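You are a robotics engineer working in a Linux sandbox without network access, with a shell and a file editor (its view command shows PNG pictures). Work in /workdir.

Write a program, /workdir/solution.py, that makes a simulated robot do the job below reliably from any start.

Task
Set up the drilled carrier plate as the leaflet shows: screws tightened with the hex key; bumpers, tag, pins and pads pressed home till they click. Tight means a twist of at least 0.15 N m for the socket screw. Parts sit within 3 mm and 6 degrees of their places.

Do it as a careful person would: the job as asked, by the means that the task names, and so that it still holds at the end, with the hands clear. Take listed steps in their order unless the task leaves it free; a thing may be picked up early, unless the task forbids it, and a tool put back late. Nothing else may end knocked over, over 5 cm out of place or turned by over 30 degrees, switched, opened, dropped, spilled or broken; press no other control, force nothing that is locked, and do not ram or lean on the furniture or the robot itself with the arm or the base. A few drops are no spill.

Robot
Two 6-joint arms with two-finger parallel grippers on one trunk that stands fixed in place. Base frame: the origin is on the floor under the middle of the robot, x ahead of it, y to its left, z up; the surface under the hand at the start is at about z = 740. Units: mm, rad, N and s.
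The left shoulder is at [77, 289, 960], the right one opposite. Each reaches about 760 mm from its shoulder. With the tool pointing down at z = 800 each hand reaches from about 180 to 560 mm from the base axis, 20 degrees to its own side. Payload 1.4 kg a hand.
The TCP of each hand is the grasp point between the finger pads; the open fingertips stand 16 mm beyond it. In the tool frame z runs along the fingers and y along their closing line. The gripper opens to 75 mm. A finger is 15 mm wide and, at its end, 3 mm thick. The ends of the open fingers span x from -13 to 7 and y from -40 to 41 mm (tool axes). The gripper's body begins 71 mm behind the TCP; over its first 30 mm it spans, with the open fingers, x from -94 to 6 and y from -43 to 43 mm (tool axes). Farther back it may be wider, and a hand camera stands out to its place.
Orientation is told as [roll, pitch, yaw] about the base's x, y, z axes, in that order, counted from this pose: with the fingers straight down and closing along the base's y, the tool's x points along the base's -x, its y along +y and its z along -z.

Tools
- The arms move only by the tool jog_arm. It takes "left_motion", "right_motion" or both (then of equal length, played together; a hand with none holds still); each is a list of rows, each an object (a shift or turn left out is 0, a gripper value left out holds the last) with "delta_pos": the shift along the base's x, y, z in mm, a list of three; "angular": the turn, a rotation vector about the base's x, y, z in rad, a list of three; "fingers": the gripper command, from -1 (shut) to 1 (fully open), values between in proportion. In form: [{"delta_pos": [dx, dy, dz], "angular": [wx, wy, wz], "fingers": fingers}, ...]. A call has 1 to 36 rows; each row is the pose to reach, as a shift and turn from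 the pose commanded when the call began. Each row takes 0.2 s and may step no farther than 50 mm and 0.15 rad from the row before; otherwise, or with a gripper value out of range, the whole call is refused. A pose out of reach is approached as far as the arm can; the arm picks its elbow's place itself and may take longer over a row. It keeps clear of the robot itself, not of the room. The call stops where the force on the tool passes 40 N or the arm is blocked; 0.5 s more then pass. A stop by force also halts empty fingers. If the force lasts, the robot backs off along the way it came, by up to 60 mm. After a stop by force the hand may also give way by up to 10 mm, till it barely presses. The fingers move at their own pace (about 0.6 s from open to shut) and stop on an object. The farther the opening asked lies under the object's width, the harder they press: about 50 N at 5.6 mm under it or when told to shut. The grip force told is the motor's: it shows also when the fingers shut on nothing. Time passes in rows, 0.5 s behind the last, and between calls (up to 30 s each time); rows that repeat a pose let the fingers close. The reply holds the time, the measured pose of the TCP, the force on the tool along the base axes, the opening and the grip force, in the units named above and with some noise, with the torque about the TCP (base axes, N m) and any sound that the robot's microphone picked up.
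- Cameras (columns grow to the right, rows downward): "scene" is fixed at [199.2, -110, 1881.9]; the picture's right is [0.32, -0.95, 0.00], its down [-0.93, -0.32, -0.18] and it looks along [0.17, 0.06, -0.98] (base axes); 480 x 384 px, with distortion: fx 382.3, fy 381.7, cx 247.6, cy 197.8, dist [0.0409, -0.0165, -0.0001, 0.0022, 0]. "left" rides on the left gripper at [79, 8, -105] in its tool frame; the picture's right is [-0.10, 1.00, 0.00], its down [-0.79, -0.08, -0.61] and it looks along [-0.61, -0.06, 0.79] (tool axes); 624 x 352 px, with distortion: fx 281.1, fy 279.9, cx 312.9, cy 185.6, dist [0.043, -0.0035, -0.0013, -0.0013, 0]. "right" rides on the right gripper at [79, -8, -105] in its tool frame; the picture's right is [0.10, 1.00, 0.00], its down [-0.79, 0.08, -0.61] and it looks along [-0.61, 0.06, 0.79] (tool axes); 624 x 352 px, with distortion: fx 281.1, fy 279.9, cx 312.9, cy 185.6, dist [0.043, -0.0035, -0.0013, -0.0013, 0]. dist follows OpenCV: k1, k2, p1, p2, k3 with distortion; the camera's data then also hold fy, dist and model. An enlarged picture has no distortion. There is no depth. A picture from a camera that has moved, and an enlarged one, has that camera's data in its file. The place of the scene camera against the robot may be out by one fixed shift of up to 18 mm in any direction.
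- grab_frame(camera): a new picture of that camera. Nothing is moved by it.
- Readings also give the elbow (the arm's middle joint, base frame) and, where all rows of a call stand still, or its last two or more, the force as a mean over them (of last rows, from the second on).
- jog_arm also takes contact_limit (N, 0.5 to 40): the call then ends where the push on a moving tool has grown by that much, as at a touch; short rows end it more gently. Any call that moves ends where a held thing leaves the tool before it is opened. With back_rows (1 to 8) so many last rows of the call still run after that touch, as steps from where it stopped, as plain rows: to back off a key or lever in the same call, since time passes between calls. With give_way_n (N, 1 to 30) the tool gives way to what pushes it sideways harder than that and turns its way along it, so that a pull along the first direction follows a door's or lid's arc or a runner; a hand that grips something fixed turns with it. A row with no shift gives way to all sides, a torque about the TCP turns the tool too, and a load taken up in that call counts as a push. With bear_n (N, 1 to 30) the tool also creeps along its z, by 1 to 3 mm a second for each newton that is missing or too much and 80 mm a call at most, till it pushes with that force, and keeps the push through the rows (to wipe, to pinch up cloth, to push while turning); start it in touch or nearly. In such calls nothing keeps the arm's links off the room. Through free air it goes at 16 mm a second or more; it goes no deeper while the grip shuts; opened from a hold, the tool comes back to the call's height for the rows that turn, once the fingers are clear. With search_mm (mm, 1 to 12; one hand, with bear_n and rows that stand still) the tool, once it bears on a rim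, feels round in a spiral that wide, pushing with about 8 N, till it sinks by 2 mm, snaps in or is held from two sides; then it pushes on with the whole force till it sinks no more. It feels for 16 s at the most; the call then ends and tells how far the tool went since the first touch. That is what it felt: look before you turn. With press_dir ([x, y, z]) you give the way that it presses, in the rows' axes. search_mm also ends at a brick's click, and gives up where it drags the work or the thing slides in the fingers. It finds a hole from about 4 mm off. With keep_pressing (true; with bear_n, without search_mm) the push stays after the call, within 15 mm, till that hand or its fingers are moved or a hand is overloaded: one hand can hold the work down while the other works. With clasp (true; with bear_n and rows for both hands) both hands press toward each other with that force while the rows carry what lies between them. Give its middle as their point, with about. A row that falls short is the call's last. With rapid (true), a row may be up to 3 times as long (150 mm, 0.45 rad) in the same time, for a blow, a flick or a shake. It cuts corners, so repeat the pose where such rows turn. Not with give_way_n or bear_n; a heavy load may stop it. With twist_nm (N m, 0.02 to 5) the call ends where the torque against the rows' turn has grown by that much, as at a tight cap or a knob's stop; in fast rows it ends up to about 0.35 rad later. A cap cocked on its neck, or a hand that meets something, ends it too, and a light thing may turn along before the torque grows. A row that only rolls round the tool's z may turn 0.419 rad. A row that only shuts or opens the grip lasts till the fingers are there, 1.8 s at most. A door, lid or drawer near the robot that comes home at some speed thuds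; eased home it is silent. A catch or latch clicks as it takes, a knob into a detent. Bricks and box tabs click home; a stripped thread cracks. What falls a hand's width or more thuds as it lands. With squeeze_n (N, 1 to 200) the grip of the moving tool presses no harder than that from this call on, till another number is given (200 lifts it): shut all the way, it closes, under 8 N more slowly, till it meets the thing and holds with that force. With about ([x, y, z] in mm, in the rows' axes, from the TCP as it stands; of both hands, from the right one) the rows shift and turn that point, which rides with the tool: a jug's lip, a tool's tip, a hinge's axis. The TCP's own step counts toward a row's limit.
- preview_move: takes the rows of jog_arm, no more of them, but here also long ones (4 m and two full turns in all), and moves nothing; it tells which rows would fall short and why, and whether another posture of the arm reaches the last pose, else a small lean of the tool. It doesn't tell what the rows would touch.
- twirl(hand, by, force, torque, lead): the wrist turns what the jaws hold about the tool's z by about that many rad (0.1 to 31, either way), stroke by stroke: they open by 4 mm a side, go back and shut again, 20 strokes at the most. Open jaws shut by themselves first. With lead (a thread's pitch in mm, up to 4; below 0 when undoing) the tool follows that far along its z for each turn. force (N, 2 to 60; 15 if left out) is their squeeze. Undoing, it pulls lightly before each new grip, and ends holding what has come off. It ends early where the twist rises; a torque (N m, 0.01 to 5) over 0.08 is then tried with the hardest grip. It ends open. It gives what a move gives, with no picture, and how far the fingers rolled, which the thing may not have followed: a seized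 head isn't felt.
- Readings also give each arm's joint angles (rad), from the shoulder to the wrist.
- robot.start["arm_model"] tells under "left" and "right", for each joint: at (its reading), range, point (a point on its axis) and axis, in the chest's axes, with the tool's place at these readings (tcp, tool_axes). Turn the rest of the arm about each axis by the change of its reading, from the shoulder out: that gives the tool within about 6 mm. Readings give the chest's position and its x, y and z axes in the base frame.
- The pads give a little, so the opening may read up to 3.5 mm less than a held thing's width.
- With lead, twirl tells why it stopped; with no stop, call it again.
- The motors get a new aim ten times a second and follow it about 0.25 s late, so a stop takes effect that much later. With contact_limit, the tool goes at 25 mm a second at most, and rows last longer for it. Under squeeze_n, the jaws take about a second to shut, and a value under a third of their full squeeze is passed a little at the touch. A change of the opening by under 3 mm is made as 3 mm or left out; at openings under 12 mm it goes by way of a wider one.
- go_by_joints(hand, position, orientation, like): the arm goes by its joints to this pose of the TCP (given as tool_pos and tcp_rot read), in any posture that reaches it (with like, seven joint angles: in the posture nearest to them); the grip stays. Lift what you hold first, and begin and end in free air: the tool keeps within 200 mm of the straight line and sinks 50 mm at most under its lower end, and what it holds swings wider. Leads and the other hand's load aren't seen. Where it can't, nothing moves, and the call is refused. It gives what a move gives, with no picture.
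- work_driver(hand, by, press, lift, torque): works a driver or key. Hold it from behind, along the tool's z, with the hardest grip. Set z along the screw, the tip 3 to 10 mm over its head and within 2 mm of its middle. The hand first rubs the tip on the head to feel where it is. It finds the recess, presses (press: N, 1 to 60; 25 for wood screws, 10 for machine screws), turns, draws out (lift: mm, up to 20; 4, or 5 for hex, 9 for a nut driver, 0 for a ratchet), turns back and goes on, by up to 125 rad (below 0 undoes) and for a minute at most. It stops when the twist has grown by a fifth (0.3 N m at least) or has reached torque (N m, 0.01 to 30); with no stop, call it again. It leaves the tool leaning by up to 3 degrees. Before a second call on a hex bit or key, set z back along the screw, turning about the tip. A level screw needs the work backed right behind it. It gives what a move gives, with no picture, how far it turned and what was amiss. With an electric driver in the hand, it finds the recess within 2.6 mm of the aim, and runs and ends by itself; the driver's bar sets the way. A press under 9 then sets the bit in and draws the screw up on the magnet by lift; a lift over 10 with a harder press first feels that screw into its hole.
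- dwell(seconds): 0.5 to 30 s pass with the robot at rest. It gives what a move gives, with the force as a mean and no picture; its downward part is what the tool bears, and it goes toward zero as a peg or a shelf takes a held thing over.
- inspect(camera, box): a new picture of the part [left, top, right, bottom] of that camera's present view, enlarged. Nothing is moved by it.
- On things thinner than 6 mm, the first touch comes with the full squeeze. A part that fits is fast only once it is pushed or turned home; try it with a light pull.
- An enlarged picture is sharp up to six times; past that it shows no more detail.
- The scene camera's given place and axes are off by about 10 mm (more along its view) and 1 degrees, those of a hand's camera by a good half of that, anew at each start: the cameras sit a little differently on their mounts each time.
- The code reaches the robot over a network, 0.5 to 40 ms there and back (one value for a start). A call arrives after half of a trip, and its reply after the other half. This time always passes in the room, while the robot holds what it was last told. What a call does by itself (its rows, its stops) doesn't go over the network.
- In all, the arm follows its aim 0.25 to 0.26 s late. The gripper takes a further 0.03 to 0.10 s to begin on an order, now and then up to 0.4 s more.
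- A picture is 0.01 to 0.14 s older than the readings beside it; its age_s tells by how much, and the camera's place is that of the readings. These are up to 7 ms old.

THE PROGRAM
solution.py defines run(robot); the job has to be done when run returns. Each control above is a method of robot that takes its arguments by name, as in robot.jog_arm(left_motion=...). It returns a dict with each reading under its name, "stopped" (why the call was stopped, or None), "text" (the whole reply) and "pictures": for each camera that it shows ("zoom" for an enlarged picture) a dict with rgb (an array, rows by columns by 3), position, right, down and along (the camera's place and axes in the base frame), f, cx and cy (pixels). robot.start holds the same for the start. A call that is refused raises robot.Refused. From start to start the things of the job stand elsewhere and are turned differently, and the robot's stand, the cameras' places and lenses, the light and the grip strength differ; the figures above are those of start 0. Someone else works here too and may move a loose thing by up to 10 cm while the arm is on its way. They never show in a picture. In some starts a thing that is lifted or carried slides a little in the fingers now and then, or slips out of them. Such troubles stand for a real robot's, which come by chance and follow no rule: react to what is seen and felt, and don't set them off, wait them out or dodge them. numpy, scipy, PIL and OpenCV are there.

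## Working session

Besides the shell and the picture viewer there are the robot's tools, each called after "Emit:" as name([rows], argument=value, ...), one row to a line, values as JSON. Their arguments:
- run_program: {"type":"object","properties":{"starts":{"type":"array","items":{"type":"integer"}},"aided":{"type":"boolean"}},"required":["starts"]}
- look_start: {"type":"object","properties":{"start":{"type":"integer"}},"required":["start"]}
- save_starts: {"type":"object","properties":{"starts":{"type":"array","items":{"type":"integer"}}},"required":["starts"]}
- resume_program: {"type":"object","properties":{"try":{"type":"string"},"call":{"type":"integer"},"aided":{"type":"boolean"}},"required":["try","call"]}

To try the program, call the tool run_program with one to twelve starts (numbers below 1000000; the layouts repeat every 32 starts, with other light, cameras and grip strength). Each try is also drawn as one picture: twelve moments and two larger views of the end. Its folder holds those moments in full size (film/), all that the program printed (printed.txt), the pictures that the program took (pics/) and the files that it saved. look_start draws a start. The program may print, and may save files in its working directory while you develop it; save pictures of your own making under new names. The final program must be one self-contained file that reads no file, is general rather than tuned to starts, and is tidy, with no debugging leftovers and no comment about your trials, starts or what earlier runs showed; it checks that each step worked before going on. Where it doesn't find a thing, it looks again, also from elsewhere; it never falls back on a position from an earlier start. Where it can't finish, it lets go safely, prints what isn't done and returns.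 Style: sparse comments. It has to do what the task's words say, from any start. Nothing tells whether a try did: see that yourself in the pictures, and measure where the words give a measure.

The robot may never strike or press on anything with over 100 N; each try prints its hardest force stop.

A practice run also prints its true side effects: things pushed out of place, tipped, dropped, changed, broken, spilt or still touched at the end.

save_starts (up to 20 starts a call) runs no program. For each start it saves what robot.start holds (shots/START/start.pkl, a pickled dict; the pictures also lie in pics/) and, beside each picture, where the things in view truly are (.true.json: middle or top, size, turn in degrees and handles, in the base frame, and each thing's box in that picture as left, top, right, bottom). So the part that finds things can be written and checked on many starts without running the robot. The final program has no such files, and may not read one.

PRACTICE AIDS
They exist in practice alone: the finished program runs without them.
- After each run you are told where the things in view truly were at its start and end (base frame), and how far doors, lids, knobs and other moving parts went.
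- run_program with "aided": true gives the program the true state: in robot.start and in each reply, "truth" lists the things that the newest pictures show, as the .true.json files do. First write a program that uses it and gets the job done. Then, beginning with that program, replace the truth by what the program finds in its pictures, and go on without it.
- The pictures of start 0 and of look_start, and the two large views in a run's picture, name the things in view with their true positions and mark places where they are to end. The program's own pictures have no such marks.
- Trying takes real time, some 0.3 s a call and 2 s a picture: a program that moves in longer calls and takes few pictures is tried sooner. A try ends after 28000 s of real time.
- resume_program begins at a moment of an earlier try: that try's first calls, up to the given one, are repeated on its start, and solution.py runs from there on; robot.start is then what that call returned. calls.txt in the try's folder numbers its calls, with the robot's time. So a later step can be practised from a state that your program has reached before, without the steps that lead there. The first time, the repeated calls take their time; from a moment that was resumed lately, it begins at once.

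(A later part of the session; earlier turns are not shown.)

```bash
cd /workdir; cat src/b_shapes.py
```

```text
# ---------------------------------------------------------------- shapes

def planes(points):
    eq = ConvexHull(points).equations
    return eq[np.unique(eq.round(3), axis=0, return_index=True)[1]]


def prism(outline, z0, z1):
    return np.array([(x, y, z) for x, y in outline for z in (z0, z1)], float)


def box(x0, x1, y0, y1, z0, z1):
    return prism([(x0, y0), (x1, y0), (x1, y1), (x0, y1)], z0, z1)


class Shape:
    """A rigid thing: convex solids for hiding and collisions, sampled edges for fitting to pictures."""

    def __init__(self):
        self.hulls, self.solids, self.walls = [], [], []
        self.rows, self.sunk = np.zeros((0, 14)), 0.35

    def add_solid(self, points):
        self.hulls.append(np.asarray(points, float))
        self.solids.append(planes(points))
        corners = np.vstack(self.hulls)
        self.middle = (corners.min(0) + corners.max(0)) / 2
        self.radius = norm(corners - self.middle, axis=1).max()
        return self

    def add_edge(self, P, along, face1, face2, weight=1.0, dark=0):
        one = np.ones((len(P), 1))
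        self.rows = np.vstack([self.rows, np.hstack([P, one * along, one * face1, one * face2, one * weight, one * dark])])

    def add_line(self, a, b, face1, face2, gap=2.0, weight=1.0, dark=0):
        a, b = np.array(a, float), np.array(b, float)
        n = max(1, round(norm(b - a) / gap))
        self.add_edge(a + ((np.arange(n) + 0.5) / n)[:, None] * (b - a), unit(b - a), face1, face2, weight, dark)

    def add_mark(self, outline, z, gap=1.5, weight=1.0, dark=0):
        """A closed outline on an upward face; with dark, its left side is the darker one."""
        for a, b in zip(outline, np.roll(outline, -1, 0)):
            self.add_line((*a, z), (*b, z), EZ, EZ, gap, weight, dark)

    def add_ring(self, x, y, z, r, face1=(0, 1), face2=(0, 1), weight=1.0, dark=0):
        out = np.c_[circle(0, 0, 1, max(14, int(3.5 * r))), np.zeros(max(14, int(3.5 * r)))]
        self.add_edge(r * out + (x, y, z), np.cross(EZ, out), face1[0] * out + face1[1] * EZ,
                      face2[0] * out + face2[1] * EZ, weight, dark)

    def add_bore(self, x, y, z, r, chamfer=1.0):
        self.add_ring(x, y, z, r + chamfer, (0, 1), (-0.7, 0.7), 0.8)
        self.add_ring(x, y, z - chamfer, r, (-0.7, 0.7), (-1, 0), 1.5, 1)
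        self.sunk = chamfer + 0.2
        return self

    def add_block(self, points, gap=2.0):
        self.add_solid(points)
        points, faces = self.hulls[-1], self.solids[-1]
        on = abs(points @ faces[:, :3].T + faces[:, 3]) < 0.05
        for i in range(len(faces)):
            for j in range(i):
                ends = points[on[:, i] & on[:, j]]
                if len(ends) == 2 and norm(ends[0] - ends[1]) > 3:
                    self.add_line(*ends, faces[i, :3], faces[j, :3], gap)
        return self

    def add_lathe(self, profile, x=0.0, y=0.0):
        """A turned solid; the profile runs as (radius, z) from bottom to top."""
        pts = np.array([(0, profile[0][1]), *profile, (0, profile[-1][1])], float)
        faces = unit(np.diff(pts, axis=0)[:, ::-1] * (1, -1))
        for i in range(1, len(pts) - 1):
            (r0, z0), (r1, z1) = pts[i], pts[i + 1]
            inner = faces[i - 1, 0] * faces[i, 1] < faces[i - 1, 1] * faces[i, 0]
            self.add_ring(x, y, z0, r0, faces[i - 1], faces[i], 0.4 if inner else 1.0)
            if z1 - z0 > 2.5:
                self.walls.append((x, y, r0, z0, r1, z1))
                self.add_solid(np.vstack([np.c_[circle(x, y, r, 12), np.full(12, z)] for r, z in pts[i:i + 2]]))
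        return self

    def edges(self, eye):
        """Edge samples that face the eye: point, direction, outward direction if on the outline, weight, dark side."""
        P, along, f1, f2 = (self.rows[:, i:i + 3] for i in (0, 3, 6, 9))
        ray = unit(eye - P)
        a, b = (f1 * ray).sum(1) > 0.04, (f2 * ray).sum(1) > 0.04
        crease = a & b & (abs(f1 - f2).sum(1) > 0.01)
        out = [np.c_[P, along, (f1 + f2) * (a ^ b)[:, None], self.rows[:, 12] * np.where(crease, 0.45, 1), self.rows[:, 13]][a | b]]
        for x, y, r0, z0, r1, z1 in self.walls:
            e = eye - (x, y, z0)
            c = (r0 + e[2] * (r1 - r0) / (z1 - z0)) / max(norm(e[:2]), 1e-6)
            if abs(c) < 0.98:
                n = max(2, round((z1 - z0) / 1.7))
                t = ((np.arange(n) + 0.5) / n)[:, None]
                for side in (-1, 1):
                    u = rz(heading(e) + side * np.arccos(c))[:, 0]
                    d = (r1 - r0) * u + (z1 - z0) * EZ
                    out.append(np.c_[(x, y, z0) + r0 * u + t * d, np.tile(np.r_[unit(d), u, 1, 0], (n, 1))])
        return np.vstack(out)

    def hides(self, eye, P, grow):
        """Which points are hidden from the eye by this shape, grown by so much."""
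        d = P - eye
        t = np.clip((self.middle - eye) @ d.T / (d * d).sum(1), 0, 1)
        near = np.flatnonzero(norm(eye + t[:, None] * d - self.middle, axis=1) < self.radius + 2 * abs(grow))
        hidden = np.zeros(len(P), bool)
        if len(near):
            for eq in self.solids:
                slope = d[near] @ eq[:, :3].T
                cross = (grow - eq[:, :3] @ eye - eq[:, 3]) / np.where(abs(slope) < 1e-9, 1e-9, slope)
                enter = np.where(slope < -1e-9, cross, 0).max(1)
                leave = np.where(slope >= -1e-9, cross, 1).min(1)
                hidden[near] |= (enter > 0.12) & (enter < np.minimum(leave, 1))
        return hidden

    def distance(self, P):
        return np.min([(P @ eq[:, :3].T + eq[:, 3]).max(-1) for eq in self.solids], axis=0)

    def surface(self, gap):
        """The corners, and points about so far apart on the faces."""
        found = []
        for points in self.hulls:
            for corners in points[ConvexHull(points).simplices]:
                n = int(2 * np.ptp(corners, axis=0).max() / gap) + 1
                found.append(np.array([(i, j, n - i - j) for i in range(n + 1) for j in range(n + 1 - i)]) @ corners / n)
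        found = np.vstack(found)
        found = found[self.distance(found) > -0.5]
        return np.vstack([*self.hulls, found[np.unique(found // gap, axis=0, return_index=True)[1]]])

    def skin(self):
        """Patches of the surface: their middles, and their normals scaled by their areas."""
        rng, found = np.random.default_rng(0), []
        hulls = [ConvexHull(points) for points in self.hulls]
        total = sum(hull.area for hull in hulls)
        for hull in hulls:
            for corners, plane in zip(hull.points[hull.simplices], hull.equations):
                area = norm(np.cross(corners[1] - corners[0], corners[2] - corners[0])) / 2
                n = int(12000 * area / total) + 1
                found.append(np.c_[rng.dirichlet((1, 1, 1), n) @ corners, np.tile(plane[:3] * area / n, (n, 1))])
        found = np.vstack(found)
        found = found[self.distance(found[:, :3] + 1.2 * unit(found[:, 3:])) > 0]
        cells = np.c_[np.floor(found[:, :3] / np.sqrt(total / 110)), np.round(1.2 * unit(found[:, 3:]))]
        patch = np.unique(cells, axis=0, return_inverse=True)[1].ravel()
        size = norm(found[:, 3:], axis=1)
        sums = np.stack([np.bincount(patch, column) for column in (*found[:, :3].T * size, *found[:, 3:].T, size)], 1)
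        sums = np.float32(sums[sums[:, 6] > total / 1500])
        return sums[:, :3] / sums[:, 6:], sums[:, 3:6]


LETTERS = (
    "74,79.5 74,82 62,86.3 62,84.3 65,83.3 65,78.2 62,77.1 62,75.1;72.3,80.8 66.5,78.8 66.5,82.7;"
    "74,5.6 62,5.6 62,-.8 62.8,-3.7 65.2,-5 67.2,-4.2 68.2,-2.3 69.3,-3.7 71.2,-4.2 73.2,-3.2 74,-.6;"
    "67.6,-.8 67,-2.3 65.6,-2.9 64.3,-2.5 63.5,-1.2 63.5,3.5 67.6,3.5;"
    "72.6,-.5 72.1,-1.7 70.9,-2.2 69.6,-1.8 69,-.6 69,3.5 72.6,3.5;"
    "73.5,-76.9 72,-75.1 69.9,-74.3 66.7,-74.2 64.5,-74.9 63,-76.3 61.9,-80.1 62.5,-83 65,-85.3 65.6,-83.6 63.5,-81.3 "
    "64,-77.8 66.3,-76.3 69.8,-76.3 71.4,-77 72.6,-79 72.5,-81.6 70.8,-83.4 71.4,-85.2 73.5,-83.1 74.2,-80;"
    "-61.5,85.6 -73.6,85.6 -73.6,80.5 -72.3,77.1 -70.8,75.9 -68.3,75 -65.5,75.1 -62.7,77 -61.5,81;"
    "-62.9,83.6 -62.9,80.7 -64.2,78 -67.4,77 -70.7,78 -72.1,81 -72.1,83.6;"
    "-60.9,-30.8 -73.9,-30.8 -73.9,-41.1 -72.3,-41.1 -72.3,-32.9 -68,-32.9 -68,-40.2 -66.5,-40.2 -66.5,-32.9 "
    "-62.4,-32.9 -62.4,-40.8 -60.9,-40.8;"
    "-60.8,-75.2 -74,-75.2 -74,-77.5 -69,-77.5 -69,-84.8 -67.3,-84.8 -67.3,-77.5 -62.4,-77.5 -62.4,-85 -60.8,-85")

# The plate's frame: the middle of its top, x away from the red stripe, y to the left.
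HOLES = {'A': (48, 80, 6.8), 'B': (48, 0, 6.8), 'C': (48, -80, 6.8), 'D': (-48, 80, 6.8), 'E': (-48, -36, 6.8),
         'F': (-48, -80, 6.8), 'thin': (4, 40, 5.8), 'thick': (4, -40, 7.8), 'tag': (-52, 26, 4.8),
         'left': (0, 129, 4.9), 'right': (0, -129, 4.9)}
STUDS = [(x, y) for x in (70, -70) for y in (134, -134)]
DOWELS = [(x, y) for x in (17, -17) for y in (136, -136)]
STRIPE = np.array([(-78, -100), (-78, 100), (-86, 100), (-86, -100)], float)
PLATE_HEIGHT = 28.0


def make_plate():
    plate = Shape().add_solid(box(-88, 88, -152, 152, -PLATE_HEIGHT, 0))
    rim = box(-87.5, 87.5, -151.5, 151.5, 0, 0)[::2]
    for a, b in zip(rim, np.roll(rim, -1, 0)):
        plate.add_line(a, b, EZ, EZ, 5, 0.4)
    plate.add_mark(STRIPE, 0, 3, dark=1)
    for outline in LETTERS.split(';'):
        plate.add_mark(np.array([p.split(',') for p in outline.split()], float), 0, 2.2, dark=1)
    for x, y, r in HOLES.values():
        plate.add_ring(x, y, 0, r, weight=0.6)
    for x, y in STUDS:
        plate.add_lathe([(4.8, 0), (4.8, 12), (3.8, 13)], x, y)
    for x, y in DOWELS:
        plate.add_lathe([(3, 0), (3, 10), (2.1, 11)], x, y)
    return plate


PLATE = make_plate()


def make_part(profile, *rings):
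    part = Shape().add_lathe(profile)
    for z, r, weight, dark in rings:
        part.add_ring(0, 0, z, r, weight=weight, dark=dark)
    return part


def make_post(h):
    return make_part([(5, 0), (5.9, 1), (5.9, 14.5), (10, 14.5), (10, h - 9), (9, h - 8), (4, h - 8), (3.9, h)])


def make_pin(stub, body, nose):
    return make_part([(stub - 1, 0), (stub, 1.2), (stub, 14.5), (body, 14.5), (body, 54), (body - 1, 55), (nose, 55),
                      (nose, 80), (0.47 * nose, 90)])


def make_guide():
    corners = [(x, side * y, z) for side in (1, -1) for x, y, z in
               ((-21, 25, 1), (-20, 24, 0), (-21, 25, 5), (-9, 24, 18), (-9 - 12 / 13, 25, 17), (20, 24, 18), (20, 25, 17),
                (21, 24, 17), (21, 24, 1), (20, 25, 1), (20, 24, 0))]
    return Shape().add_block(corners).add_bore(5, 0, 18, 4.4).add_bore(12, 17, 18, 3.2).add_bore(12, -17, 18, 3.2)


@functools.lru_cache(200)
def make_hand(width):
    """The left gripper in its tool frame at this opening; its edges are the fingers' outline as the hand camera sees it."""
    hand = Shape()
    for side in (1, -1):
        def at(*points):
            return [(x, side * (y + width / 2), z) for x, y, z in points]
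        for a, b, gap in (((5.5, 3.35, 13), (6.6, 7.8, -13.75), 1), ((6.6, 7.8, -13.75), (5.1, 20.75, -40), 2),
                          ((5, 1.2, 16.5), (5, 2.2, 16.5), 0.15)):
            hand.add_line(*at(a, b), EX, EX, gap, dark=-side)
        for a, b, gap in (((-6.2, 0, 15), (4.7, 0.15, 16), 1), ((-31, 0.3, -15), (-6.2, 0, 15), 2)):
            hand.add_line(*at(a, b), -side * EY, -side * EY, gap, dark=-side)
        knee = [(7, 0, -14), (7, 8, -14), (-32, 0, -14), (-32, 8, -14)]
        hand.add_solid(at((6, 0, 16), (6, 3, 16), (-6.5, 0, 16), (-6.5, 3, 16), *knee))
        hand.add_solid(at(*knee, (7, 0, -62), (7, 31, -55), (7, 31, -71), (7, 0, -71), (-92, 0, -71), (-92, 31, -71),
                          (-88, 0, -48), (-88, 24, -48)))
    hand.add_solid(box(-95, 7, -44, 44, -92, -66))
    hand.add_solid(prism(circle(-44, 0, 38, 10), -215, -92))
    hand.add_solid(box(-11, 11, -11, 11, -11, 11) @ ry(-0.657).T + (88.5, 10, -118.5))
    hand.add_solid(np.vstack([box(-10, -10, -5, 5, -131, -121), box(85, 85, 5, 15, -124, -114)]))
    return hand


def make_rack():
    rack = Shape().add_block(box(-78, 78, -80, 80, 0, 20), 4)
    for x, y, r in RACK_HOLES:
        rack.add_ring(x, y, 20, r, dark=1)
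    return rack


def make_block():
    block = Shape().add_block(box(-34.5, 34.5, -44.5, 44.5, 0, 39))
    block.add_ring(0, 0, 39.5, 5, dark=1)
    return block


def make_key():
    return make_part([(3.2, 0), (3.2, KEY_LENGTH - 18)]).add_block(box(-8, 8, -34.7, 34.7, KEY_LENGTH - 18, KEY_LENGTH))


class Kind:
    """A sort of thing. Rests are the tilts in which it can lie; stub is how deep it can stand in a hole."""

    def __init__(self, name, colour, count, shape, rests=(0,), stub=0, round=True, weight=0.1):
        self.name, self.colour, self.count, self.shape, self.painted = name, colour, count, shape, shape
        self.rests, self.stub, self.round, self.weight = np.radians(rests), stub, round, weight
        self.corners = np.vstack(shape.hulls)
        self.height = self.corners[:, 2].max()

    def cloud(self):
        return self.shape.surface(8)


RACK_HOLES = [(x, y, r) for x, r in ((-52.3, 4.5), (0, 7), (52.3, 6.8)) for y in (-54.2, 0, 54.2)]
KEY_LENGTH = 98.0
LEAFLET = Kind('leaflet', 'pale', 1, Shape().add_block([(x, y, z) for y in (-212, 212) for x, z in ((-90, 0), (90, 0), (48, 258))], 8), round=False)
TRAY = Kind('tray', 'pale', 1, Shape().add_block(box(-70.7, 70.7, -120.5, 120.5, 0, 9), 5), round=False)
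RACK = Kind('rack', 'blue', 1, make_rack(), round=False)
BLOCK = Kind('key block', 'black', 1, make_block(), round=False)
KEY = Kind('hex key', 'red', 1, make_key(), (0, 86), 32, round=False, weight=0.5)
KEY.painted = Shape().add_solid(KEY.shape.hulls[-1])
GUIDE = Kind('end guide', 'orange', 2, make_guide(), (0, 90, 180), round=False, weight=0.4)
SCREW = Kind('screw', 'black', 2, make_part([(3.2, 0), (3.9, 0.8), (3.9, 25), (6.5, 25), (6.5, 32.2), (5.8, 33)]), (83, 180))
TAG = Kind('tag', 'brass', 1, make_part([(3, 0), (4, 1), (4, 10), (14, 10), (14, 21), (12, 23)], (23, 8, 1, 1), (23, 6, 1, -1)),
           (0, 42, 90, 180), 10, weight=0.5)
BUMPER = Kind('bumper', 'black', 4, make_part([(14, 0), (14, 18)], (18, 6.2, 0.5, 0), (17, 5.1, 0.7, 1)), (0, 90))
THIN_PIN = Kind('thin pin', 'steel', 1, make_pin(5, 10, 6), (0, 90), 13, weight=1.2)
THICK_PIN = Kind('thick pin', 'steel', 1, make_pin(7, 12, 8), (0, 90), 13, weight=1.8)
SHORT_POST = Kind('gold post', 'brass', 2, make_post(53), (0, 90), 13, weight=0.8)
TALL_POST = Kind('black post', 'black', 2, make_post(73), (0, 90), 13, weight=1.1)
PAD = Kind('pad', 'green', 4, make_part([(12, 0), (12, 13.5), (11, 14.5)]), (0, 90))
PARTS = (GUIDE, SCREW, TAG, BUMPER, THIN_PIN, THICK_PIN, SHORT_POST, TALL_POST, PAD)
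```

```bash
cd /workdir; cat src/g_plan.py
```

```text
# ---------------------------------------------------------------- room for the hands

class Room:
    """Height maps of all that stands about, widened by growing margins."""
    CELL, CORNER, SIZE = 2.0, np.array([-100.0, -900]), (620, 900)
    WIDENING = (1, 2, 3, 5, 7, 10, 14)

    def __init__(self, world, *without):
        top = np.full(self.SIZE, 1000, np.float32)
        low, high = world.bench.kind.corners.min(0), world.bench.kind.corners.max(0)
        self.fill(top, box(low[0] - 400, high[0], low[1] - 300, high[1] + 55, 0, 150), world.bench.pose, 600)
        self.fill(top, box(low[0] - 400, high[0], low[1] - 45, high[1] + 55, -1, 0), world.bench.pose, 600)
        self.fill(top, box(-100, 170, -450, 450, 0, 870), np.eye(4))
        for base in BASES.values():
            self.fill(top, prism(circle(*base[:2], 70, 8), 0, 1050), np.eye(4))
        for shape, pose in [(PLATE, world.plate)] + [(thing.shape, thing.pose) for thing in world.things if thing not in without]:
            for hull in shape.hulls:
                self.fill(top, hull, pose)
        maps = []
        for step in range(1, self.WIDENING[-1] + 1):
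            top = cv2.dilate(top, cv2.getStructuringElement(cv2.MORPH_CROSS if step % 2 == 0 else cv2.MORPH_RECT, (3, 3)))
            maps += [top] * (step in self.WIDENING)
        self.maps = np.array(maps).ravel()

    def fill(self, top, hull, pose, carve=0):
        P = apply(pose, hull)
        first, last = (np.clip(np.int32((corner[:2] - self.CORNER) // self.CELL + extra), 0, self.SIZE)
                       for corner, extra in ((P.min(0), 0), (P.max(0), 1)))
        x, y = (self.CORNER[i] + self.CELL * (np.arange(first[i], last[i], dtype=np.float32) + 0.5) for i in (0, 1))
        above, below = np.float32(P[:, 2].max()), np.float32(0)
        for a, b, c, d in np.float32(planes(P)):
            z = -d - a * x[:, None] - b * y
            z = z / c if abs(c) > 0.02 else 1e4 * (z - c * np.float32(P[:, 2].mean()) + 0.3)
            above, below = (np.minimum(above, z), below) if c >= -0.02 else (above, np.maximum(below, z))
        patch = top[first[0]:last[0], first[1]:last[1]]
        patch[...] = np.where(above > np.maximum(below, P[:, 2].min()), above if carve else np.maximum(above, patch), patch)

    def lack(self, tools, cloud, ease=0):
        """How far each tool pose would have to rise for the cloud to be clear; ease asks for more room."""
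        points, grade = cloud
        level = np.minimum(np.array([0, 1, 3])[grade] + (0, 1, 2, 4)[ease], len(self.WIDENING) - 1)
        air = np.array([(1.2, 2.5, 6), (1.2, 3.5, 10), (1.2, 5, 15), (18, 20, 24)], np.float32)[ease, grade]
        P = np.float32(tools[:, :3, :3]) @ points.T + np.float32(tools[:, :3, 3:])
        i, j = (np.int32((P[:, k] - self.CORNER[k]) / self.CELL).clip(0, self.SIZE[k] - 1) for k in (0, 1))
        return (self.maps.take((level * self.SIZE[0] + i) * self.SIZE[1] + j) + air - P[:, 2]).max(1, initial=-99)


def make_hand_points():
    hand = make_hand(0)
    fine, coarse = hand.surface(7), hand.surface(20)
    return np.float32(np.vstack([fine[(fine[:, 2] > -25) | (fine[:, 0] > 20)], coarse[(coarse[:, 2] <= -25) & (coarse[:, 0] <= 20)]]))


HAND_POINTS = make_hand_points()


def hand_cloud(arm, width, loaded=False, stroke=0):
    """Points on the hand and on what it holds, each with a grade of how much room it needs."""
    points = HAND_POINTS[(HAND_POINTS[:, 1] != 0) | (HAND_POINTS[:, 2] < -72)]
    inner = HAND_POINTS[(HAND_POINTS[:, 1] == 0) & (HAND_POINTS[:, 2] >= -72)]
    moving = np.sign(points[:, 1]) * ((points[:, 2] > -61) | (abs(points[:, 1]) == 31))
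    points = np.vstack([points + np.outer(moving, EY) * width / 2,
                        *(inner + side * EY * w / 2 for side in (1, -1) for w in {width, width - stroke})])
    grade = np.int32(points[:, 2] < -5) + ((points[:, 2] < -45) & (points[:, 0] < 60))
    points = points * arm.mirror
    if loaded and arm.held:
        points = np.vstack([points, apply(arm.grip, arm.held.kind.cloud)])
    return np.float32(points), np.r_[grade, np.zeros(len(points) - len(grade), int)]


def reach_cost(arm, tools):
    """Infinite where a pose, or the way up from it, is out of reach; else the more, the nearer the joints' limits."""
    slack = joint_slack(arm.rough(tools))
    return np.where((slack > 0.13) & (joint_slack(arm.rough(shift(0, 0, 30) @ tools)) > 0.05), 4 * np.maximum(0.42 - slack, 0), np.inf)


def pose_costs(arm, room, tools, widths, spare):
    """The cost of each tool pose (grasp by turn) with the fingers open by so much more than the grasp's width."""
    costs = reach_cost(arm, tools)
    for width in np.unique(widths):
        cloud = hand_cloud(arm, min(width + spare, 75), stroke=spare)
        left = np.isfinite(costs) & (widths == width)[:, None]
        for ease, penalty in enumerate((np.inf, 1.2, 0.4)):
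            tight = room.lack(tools[left], cloud, ease) > 0
            costs[left] += np.where(tight, penalty, 0)
            left[left] = ~tight
    return costs


# ---------------------------------------------------------------- grasps and routes

FINGER_FACE = planes(np.array([(6, 16), (-6.5, 16), (7, -71), (-92, -71), (-88, -48), (-32, -14)]))
# For each kind, where it can be held: the width there, the zone along its axis, and heights within the zone.
ZONES = {SCREW: ((13, 25, 33, (28.5, 30.5, 33)), (7.8, 0, 25, (4, 9, 15))),
         TAG: ((28, 10, 22, (13, 16, 19, 20.5)), (8, 0, 10, (0, 2))),
         BUMPER: ((28, 0, 18, (5, 7.5, 10, 13, 15.5)),),
         PAD: ((24, 0, 14, (4, 7.3, 9, 10.6, 12.5)),),
         THIN_PIN: ((20, 14.5, 54, (22, 34, 46)), (12, 55, 80, (66,))),
         THICK_PIN: ((24, 14.5, 54, (22, 34, 46)), (16, 55, 80, (66,))),
         SHORT_POST: ((20, 14.5, 44, (20, 29, 39)), (11.8, 1, 14.5, (5,))),
         TALL_POST: ((20, 14.5, 64, (23, 40, 56)),),
         GUIDE: ((50, 0, 18, (5, 7.5, 10, 12.5, 15)), (42, 0, 18, (7.3, 8.8, 10.2))),
         KEY: ((69.4, KEY_LENGTH - 18, KEY_LENGTH, (KEY_LENGTH - 9,)), (16, KEY_LENGTH - 18, KEY_LENGTH, (KEY_LENGTH - 9,)))}


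def off_finger(P):
    return (P[:, ::2] @ FINGER_FACE[:, :2].T + FINGER_FACE[:, 2]).max(1)


class Leg:
    """A stretch of a thing's route, in one hand. The grasp is the tool's pose in the thing's frame."""

    def __init__(self, arm, grasp, width, cost, take=None, before=None, leave=None, aloft=False):
        self.arm, self.grasp, self.width, self.cost = arm, grasp, width, cost
        self.take, self.before, self.leave, self.aloft = take, before, leave, aloft

    def chain(self):
        return (self.before.chain() if self.before else []) + [self]


@functools.lru_cache
def grasps(kind):
    found, points = [], kind.shape.surface(2.5)
    for zone, (width, z0, z1, heights) in enumerate(ZONES[kind]):
        across = zone and not kind.round
        ahead = 8 * EX * (kind is GUIDE and not across)
        axis = np.outer(np.arange(z0 + 0.25, z1, 0.5), EZ) + ahead
        for height, lean, depth in itertools.product(heights, np.radians([*range(-180, 180, 15), 38, 50, 55]), (10, 13, 15.5) if kind is SCREW else (10,)):
            R = rz(across * np.pi / 2) @ ry(-lean) @ DOWN
            grasp = frame(R, height * EZ + ahead - depth * R[:, 2])
            touch = 0.5 * np.sum(off_finger(apply(inv(grasp), axis)) < -0.3)
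            body = apply(inv(grasp), points)
            if touch < 5 or body[:, 2].min() < -55 or (off_finger(body[abs(body[:, 1]) > width / 2 + 0.3]) < 1.8).any():
                continue
            if kind is GUIDE and across and height - 6 * np.cos(lean) - 6 * abs(np.sin(lean)) > 2.4:
                continue
            found.append(Leg(None, grasp, width, 0.12 * max(0, 14 - touch) * kind.round + 0.015 * abs(height - kind.shape.middle[2]) +
                             0.1 * (depth - 10) + (1.5 if across and kind is GUIDE else 0.3 * zone)))
    return found


def spins(count):
    return np.array([frame(rz(a)) for a in np.arange(count) * 2 * np.pi / count])


def stack(legs):
    return np.array([leg.grasp for leg in legs]), np.array([leg.width for leg in legs]), np.array([leg.cost for leg in legs])


def stances(arm, room, kind, pose, legs, spare, exact=False):
    """For each leg, the cheapest tool pose at a thing in this pose, and its cost; exact keeps the grasp unturned."""
    grasp, widths, _ = stack(legs)
    tools = pose @ spins(24) @ grasp[:, None] if kind.round else pose @ grasp[:, None]
    if not kind.round and not exact:
        turned = np.diag([-1, -1, 1, 1]) @ grasp
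        turned[:, 0, 3] += 16 * (kind is GUIDE) * (widths == 50)
        tools = np.concatenate([tools, pose @ turned[:, None]], 1)
    costs = pose_costs(arm, room, tools, widths, spare)
    costs += 1.6 * (1 + tools[..., 2, 2]) + 4 * np.maximum(-tools[..., 2, 0] - 0.55, 0) + 0.25 * (1 + tools[..., 0, 0])
    if abs(pose[2, 2]) < 0.9:
        costs += 6 * abs(tools[..., 2, 1])
    best = costs.argmin(1)
    return tools[np.arange(len(legs)), best], costs.min(1)


def pickups(arms, room, kind, pose, before=None, leave=None, cost=0):
    found = []
    for arm in arms:
        for option, tool, extra in zip(grasps(kind), *stances(arm, room, kind, pose, grasps(kind), 9)):
            if np.isfinite(extra):
                grasp = option.grasp if kind.round else inv(pose) @ tool
                found.append(Leg(arm, grasp, option.width, cost + option.cost + extra, tool, before, leave))
    return found


def setdowns(room, kind, pose, legs, overshoot=0):
    """The legs that can put the thing in this pose, each as (cost, leg, tool pose)."""
    found = []
    for arm in dict.fromkeys(leg.arm for leg in legs):
        own = [leg for leg in legs if leg.arm is arm]
        tools, costs = stances(arm, room, kind, shift(0, 0, -overshoot) @ pose, own, 7, True)
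        found += [(leg.cost + extra, leg, tool) for leg, tool, extra in zip(own, shift(0, 0, overshoot) @ tools, costs)]
    return sorted((option for option in found if np.isfinite(option[0])), key=lambda option: option[0])


def relays(world, arms, room, kind, legs):
    """The legs that follow from setting the thing down on a free spot."""
    spots = np.mgrid[240:560:10, -160:161:10, 0:1].reshape(3, -1).T * 1.0
    floors = world.floor(spots[:, None] + np.c_[circle(0, 0, kind.shape.radius + 6, 8), np.zeros(8)])
    spots[:, 2] = floors[:, 0]
    free = room.lack(np.array([shift(spot) for spot in spots]), (np.float32(prism(circle(0, 0, kind.shape.radius, 8), 2, 2)), np.full(16, 2)), 1) < 10
    spots, found = spots[free & (np.ptp(floors, axis=1) == 0) & (world.inside(spots) > kind.shape.radius + 15)], []
    for _ in range(5):
        if len(spots):
            spot = spots[np.argmin(norm(spots[:, :2] - (370, 0), axis=1))]
            spots = spots[norm(spots - spot, axis=1) > 60]
            for spin in spins(1 if kind.round else 8):
                pose = shift(spot) @ spin
                for cost, leg, tool in setdowns(room, kind, pose, legs)[:1]:
                    found += pickups(arms, room, kind, pose, leg, tool, cost + 2)
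    return found


def meetings(kind):
    """Poses between the arms in which a thing can change hands, by direction of its axis and turn about it."""
    k = np.arange(40) + 0.5
    axes = [frame(rz(2.4 * i) @ ry(np.arccos(1 - i / 20))) for i in k]
    return np.array([shift(x, 0, z) @ R @ spins(8) @ shift(-kind.shape.middle * EZ) for x, z in ((340, 1000), (430, 960)) for R in axes])


def meeting_costs(arm, room, poses, legs):
    tools = poses @ stack(legs)[0][:, None, None]
    slack = np.minimum(joint_slack(arm.rough(tools)), joint_slack(arm.rough(tools @ shift(0, 0, -45))) + 0.1)
    wrist = (tools @ (-44, 0, -166, 1))[..., :3]
    good = (slack > 0.25) & (wrist[..., 1] * np.sign(arm.base[1]) > 45) & (wrist[..., 2] > 930) & (wrist[..., 0] > 200)
    good &= (tools @ (90, 0, -120, 1))[..., 2] > 890
    looks_up = 0.79 * tools[..., 2, 2] - 0.61 * tools[..., 2, 0]
    return np.float32(np.where(good, 2 * np.maximum(0.6 - slack, 0) + 0.8 * (1 + looks_up), np.inf))


def handovers(arms, room, kind, legs, options):
    """The legs that follow from passing the thing to the other hand, which takes it by one of the options."""
    poses, found = meetings(kind), []
    for giver, taker in (arms, arms[::-1]):
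        given = sorted((leg for leg in legs if leg.arm is giver), key=lambda leg: leg.cost)[:40]
        if not given or not options[taker]:
            continue
        give, take = meeting_costs(giver, room, poses, given), meeting_costs(taker, room, poses, options[taker])
        turns = np.arange(0, 8, 1 if kind.round else 4)
        for option, costs in zip(options[taker], take):
            total = give[:, None] + np.stack([np.roll(costs, -turn, 1) for turn in turns])
            cheapest = total.min((2, 3)) + stack(given)[2][:, None]
            best = None
            for g, t in zip(*np.unravel_index(np.argsort(cheapest, axis=None), cheapest.shape)):
                if cheapest[g, t] >= (best[0] if best else np.inf):
                    break
                apart = hands_apart(given[g], taker, option, turns[t])
                cost = cheapest[g, t] + 0.3 * max(0, 9 - apart)
                if apart > 3 and (not best or cost < best[0]):
                    best = cost, g, t
            if best:
                cost, g, t = best
                pose = poses[np.unravel_index(total[g, t].argmin(), costs.shape)]
                grasp = spins(8)[turns[t]] @ option.grasp
                found.append(Leg(taker, grasp, option.width, cost + option.cost + 3, pose @ grasp, given[g], pose @ given[g].grasp, True))
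    return found


def hands_apart(first, taker, second, turn):
    """The clearance between two hands on one thing, each part way open."""
    relative = inv(first.grasp) @ frame(rz(turn * np.pi / 4)) @ second.grasp
    if norm(relative[:3, 3]) < 9:
        return 0
    least = np.inf
    for a, b, M, arm in ((first, second, relative, taker), (second, first, inv(relative), first.arm)):
        for spare in (0, 9):
            least = min(least, make_hand(a.width + 9 - spare).distance(apply(M, sparse_cloud(arm, b.width + spare)) * arm.mirror * (1, -1, 1)).min())
            if least < 3:
                return least
    return least


@functools.lru_cache(50)
def sparse_cloud(arm, width):
    points = hand_cloud(arm, width)[0]
    return points[np.unique(points // np.where(points[:, 2:] > -5, 1, np.where(points[:, 2:] > -45, 9, 30)), axis=0, return_index=True)[1]]


def plan_route(world, arms, thing, seats):
    """The cheapest way to bring the thing into one of the seats: its legs, the seat, and the last tool pose."""
    kind, room = thing.kind, Room(world, thing)
    legs = [Leg(arm, inv(arm.grip), arm.span, 0) for arm in arms if arm.held is thing] or pickups(arms, room, kind, thing.pose)
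    ends = []
    for depth in range(3):
        for seat in seats:
            ends += [(cost + 3.5 * angle(tool[:3, 2], -EZ) ** 3, leg.chain(), seat, tool) for cost, leg, tool in setdowns(room, kind, seat.pose, legs, 2.5)]
        best = min(ends, key=lambda end: end[0], default=None)
        if depth == 2 or best and (depth or best[0] < 3.8):
            return best
        further = relays(world, arms, room, kind, legs) if legs and kind in (GUIDE, BUMPER, PAD) and depth < 2 else []
        if not further and depth < 2:
            options = {}
            for arm in arms:
                own = [Leg(arm, option.grasp, option.width, option.cost) for option in grasps(kind)]
                options[arm] = [leg for seat in seats for _, leg, _ in setdowns(room, kind, seat.pose, own, 2.5)[:14]]
                options[arm] += [leg for leg in own if depth == 0 and round(12 * angle(leg.grasp[:3, 2], EZ) / np.pi) % 3 == 0]
            further = handovers(arms, room, kind, legs, options)
        legs = further


class Seat:
    """Where a part belongs: its pose there, and how far above that it first meets its counterpart."""

    def __init__(self, world, name, kind, x, y, z, entry, yaw=0.0):
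        self.name, self.kind, self.entry, self.thing = name, kind, entry, None
        self.local = frame(rz(yaw), (x, y, z))
        self.pose = world.plate @ self.local


def make_steps(world):
    """The leaflet's steps, each a list of seats."""
    def hole(name, kind, depth):
        return Seat(world, name, kind, *HOLES[name][:2], -depth, depth)

    posts = {'D': SHORT_POST, 'E': SHORT_POST, 'A': TALL_POST, 'C': TALL_POST}
    return [[Seat(world, name, GUIDE, 0, side * 124, 0, 11, side * np.pi / 2) for name, side in (('left', 1), ('right', -1))],
            [Seat(world, name, SCREW, *HOLES[name][:2], 0, 18) for name in ('left', 'right')],
            [hole('tag', TAG, 10)] + [Seat(world, f'corner {i + 1}', BUMPER, x, y, 0, 13) for i, (x, y) in enumerate(STUDS)],
            [hole('thin', THIN_PIN, 14.5), hole('thick', THICK_PIN, 14.5)],
            [hole(name, kind, 14.5) for name, kind in posts.items()],
            [Seat(world, name, PAD, *HOLES[name][:2], kind.height - 22.5, 8) for name, kind in posts.items()]]
```

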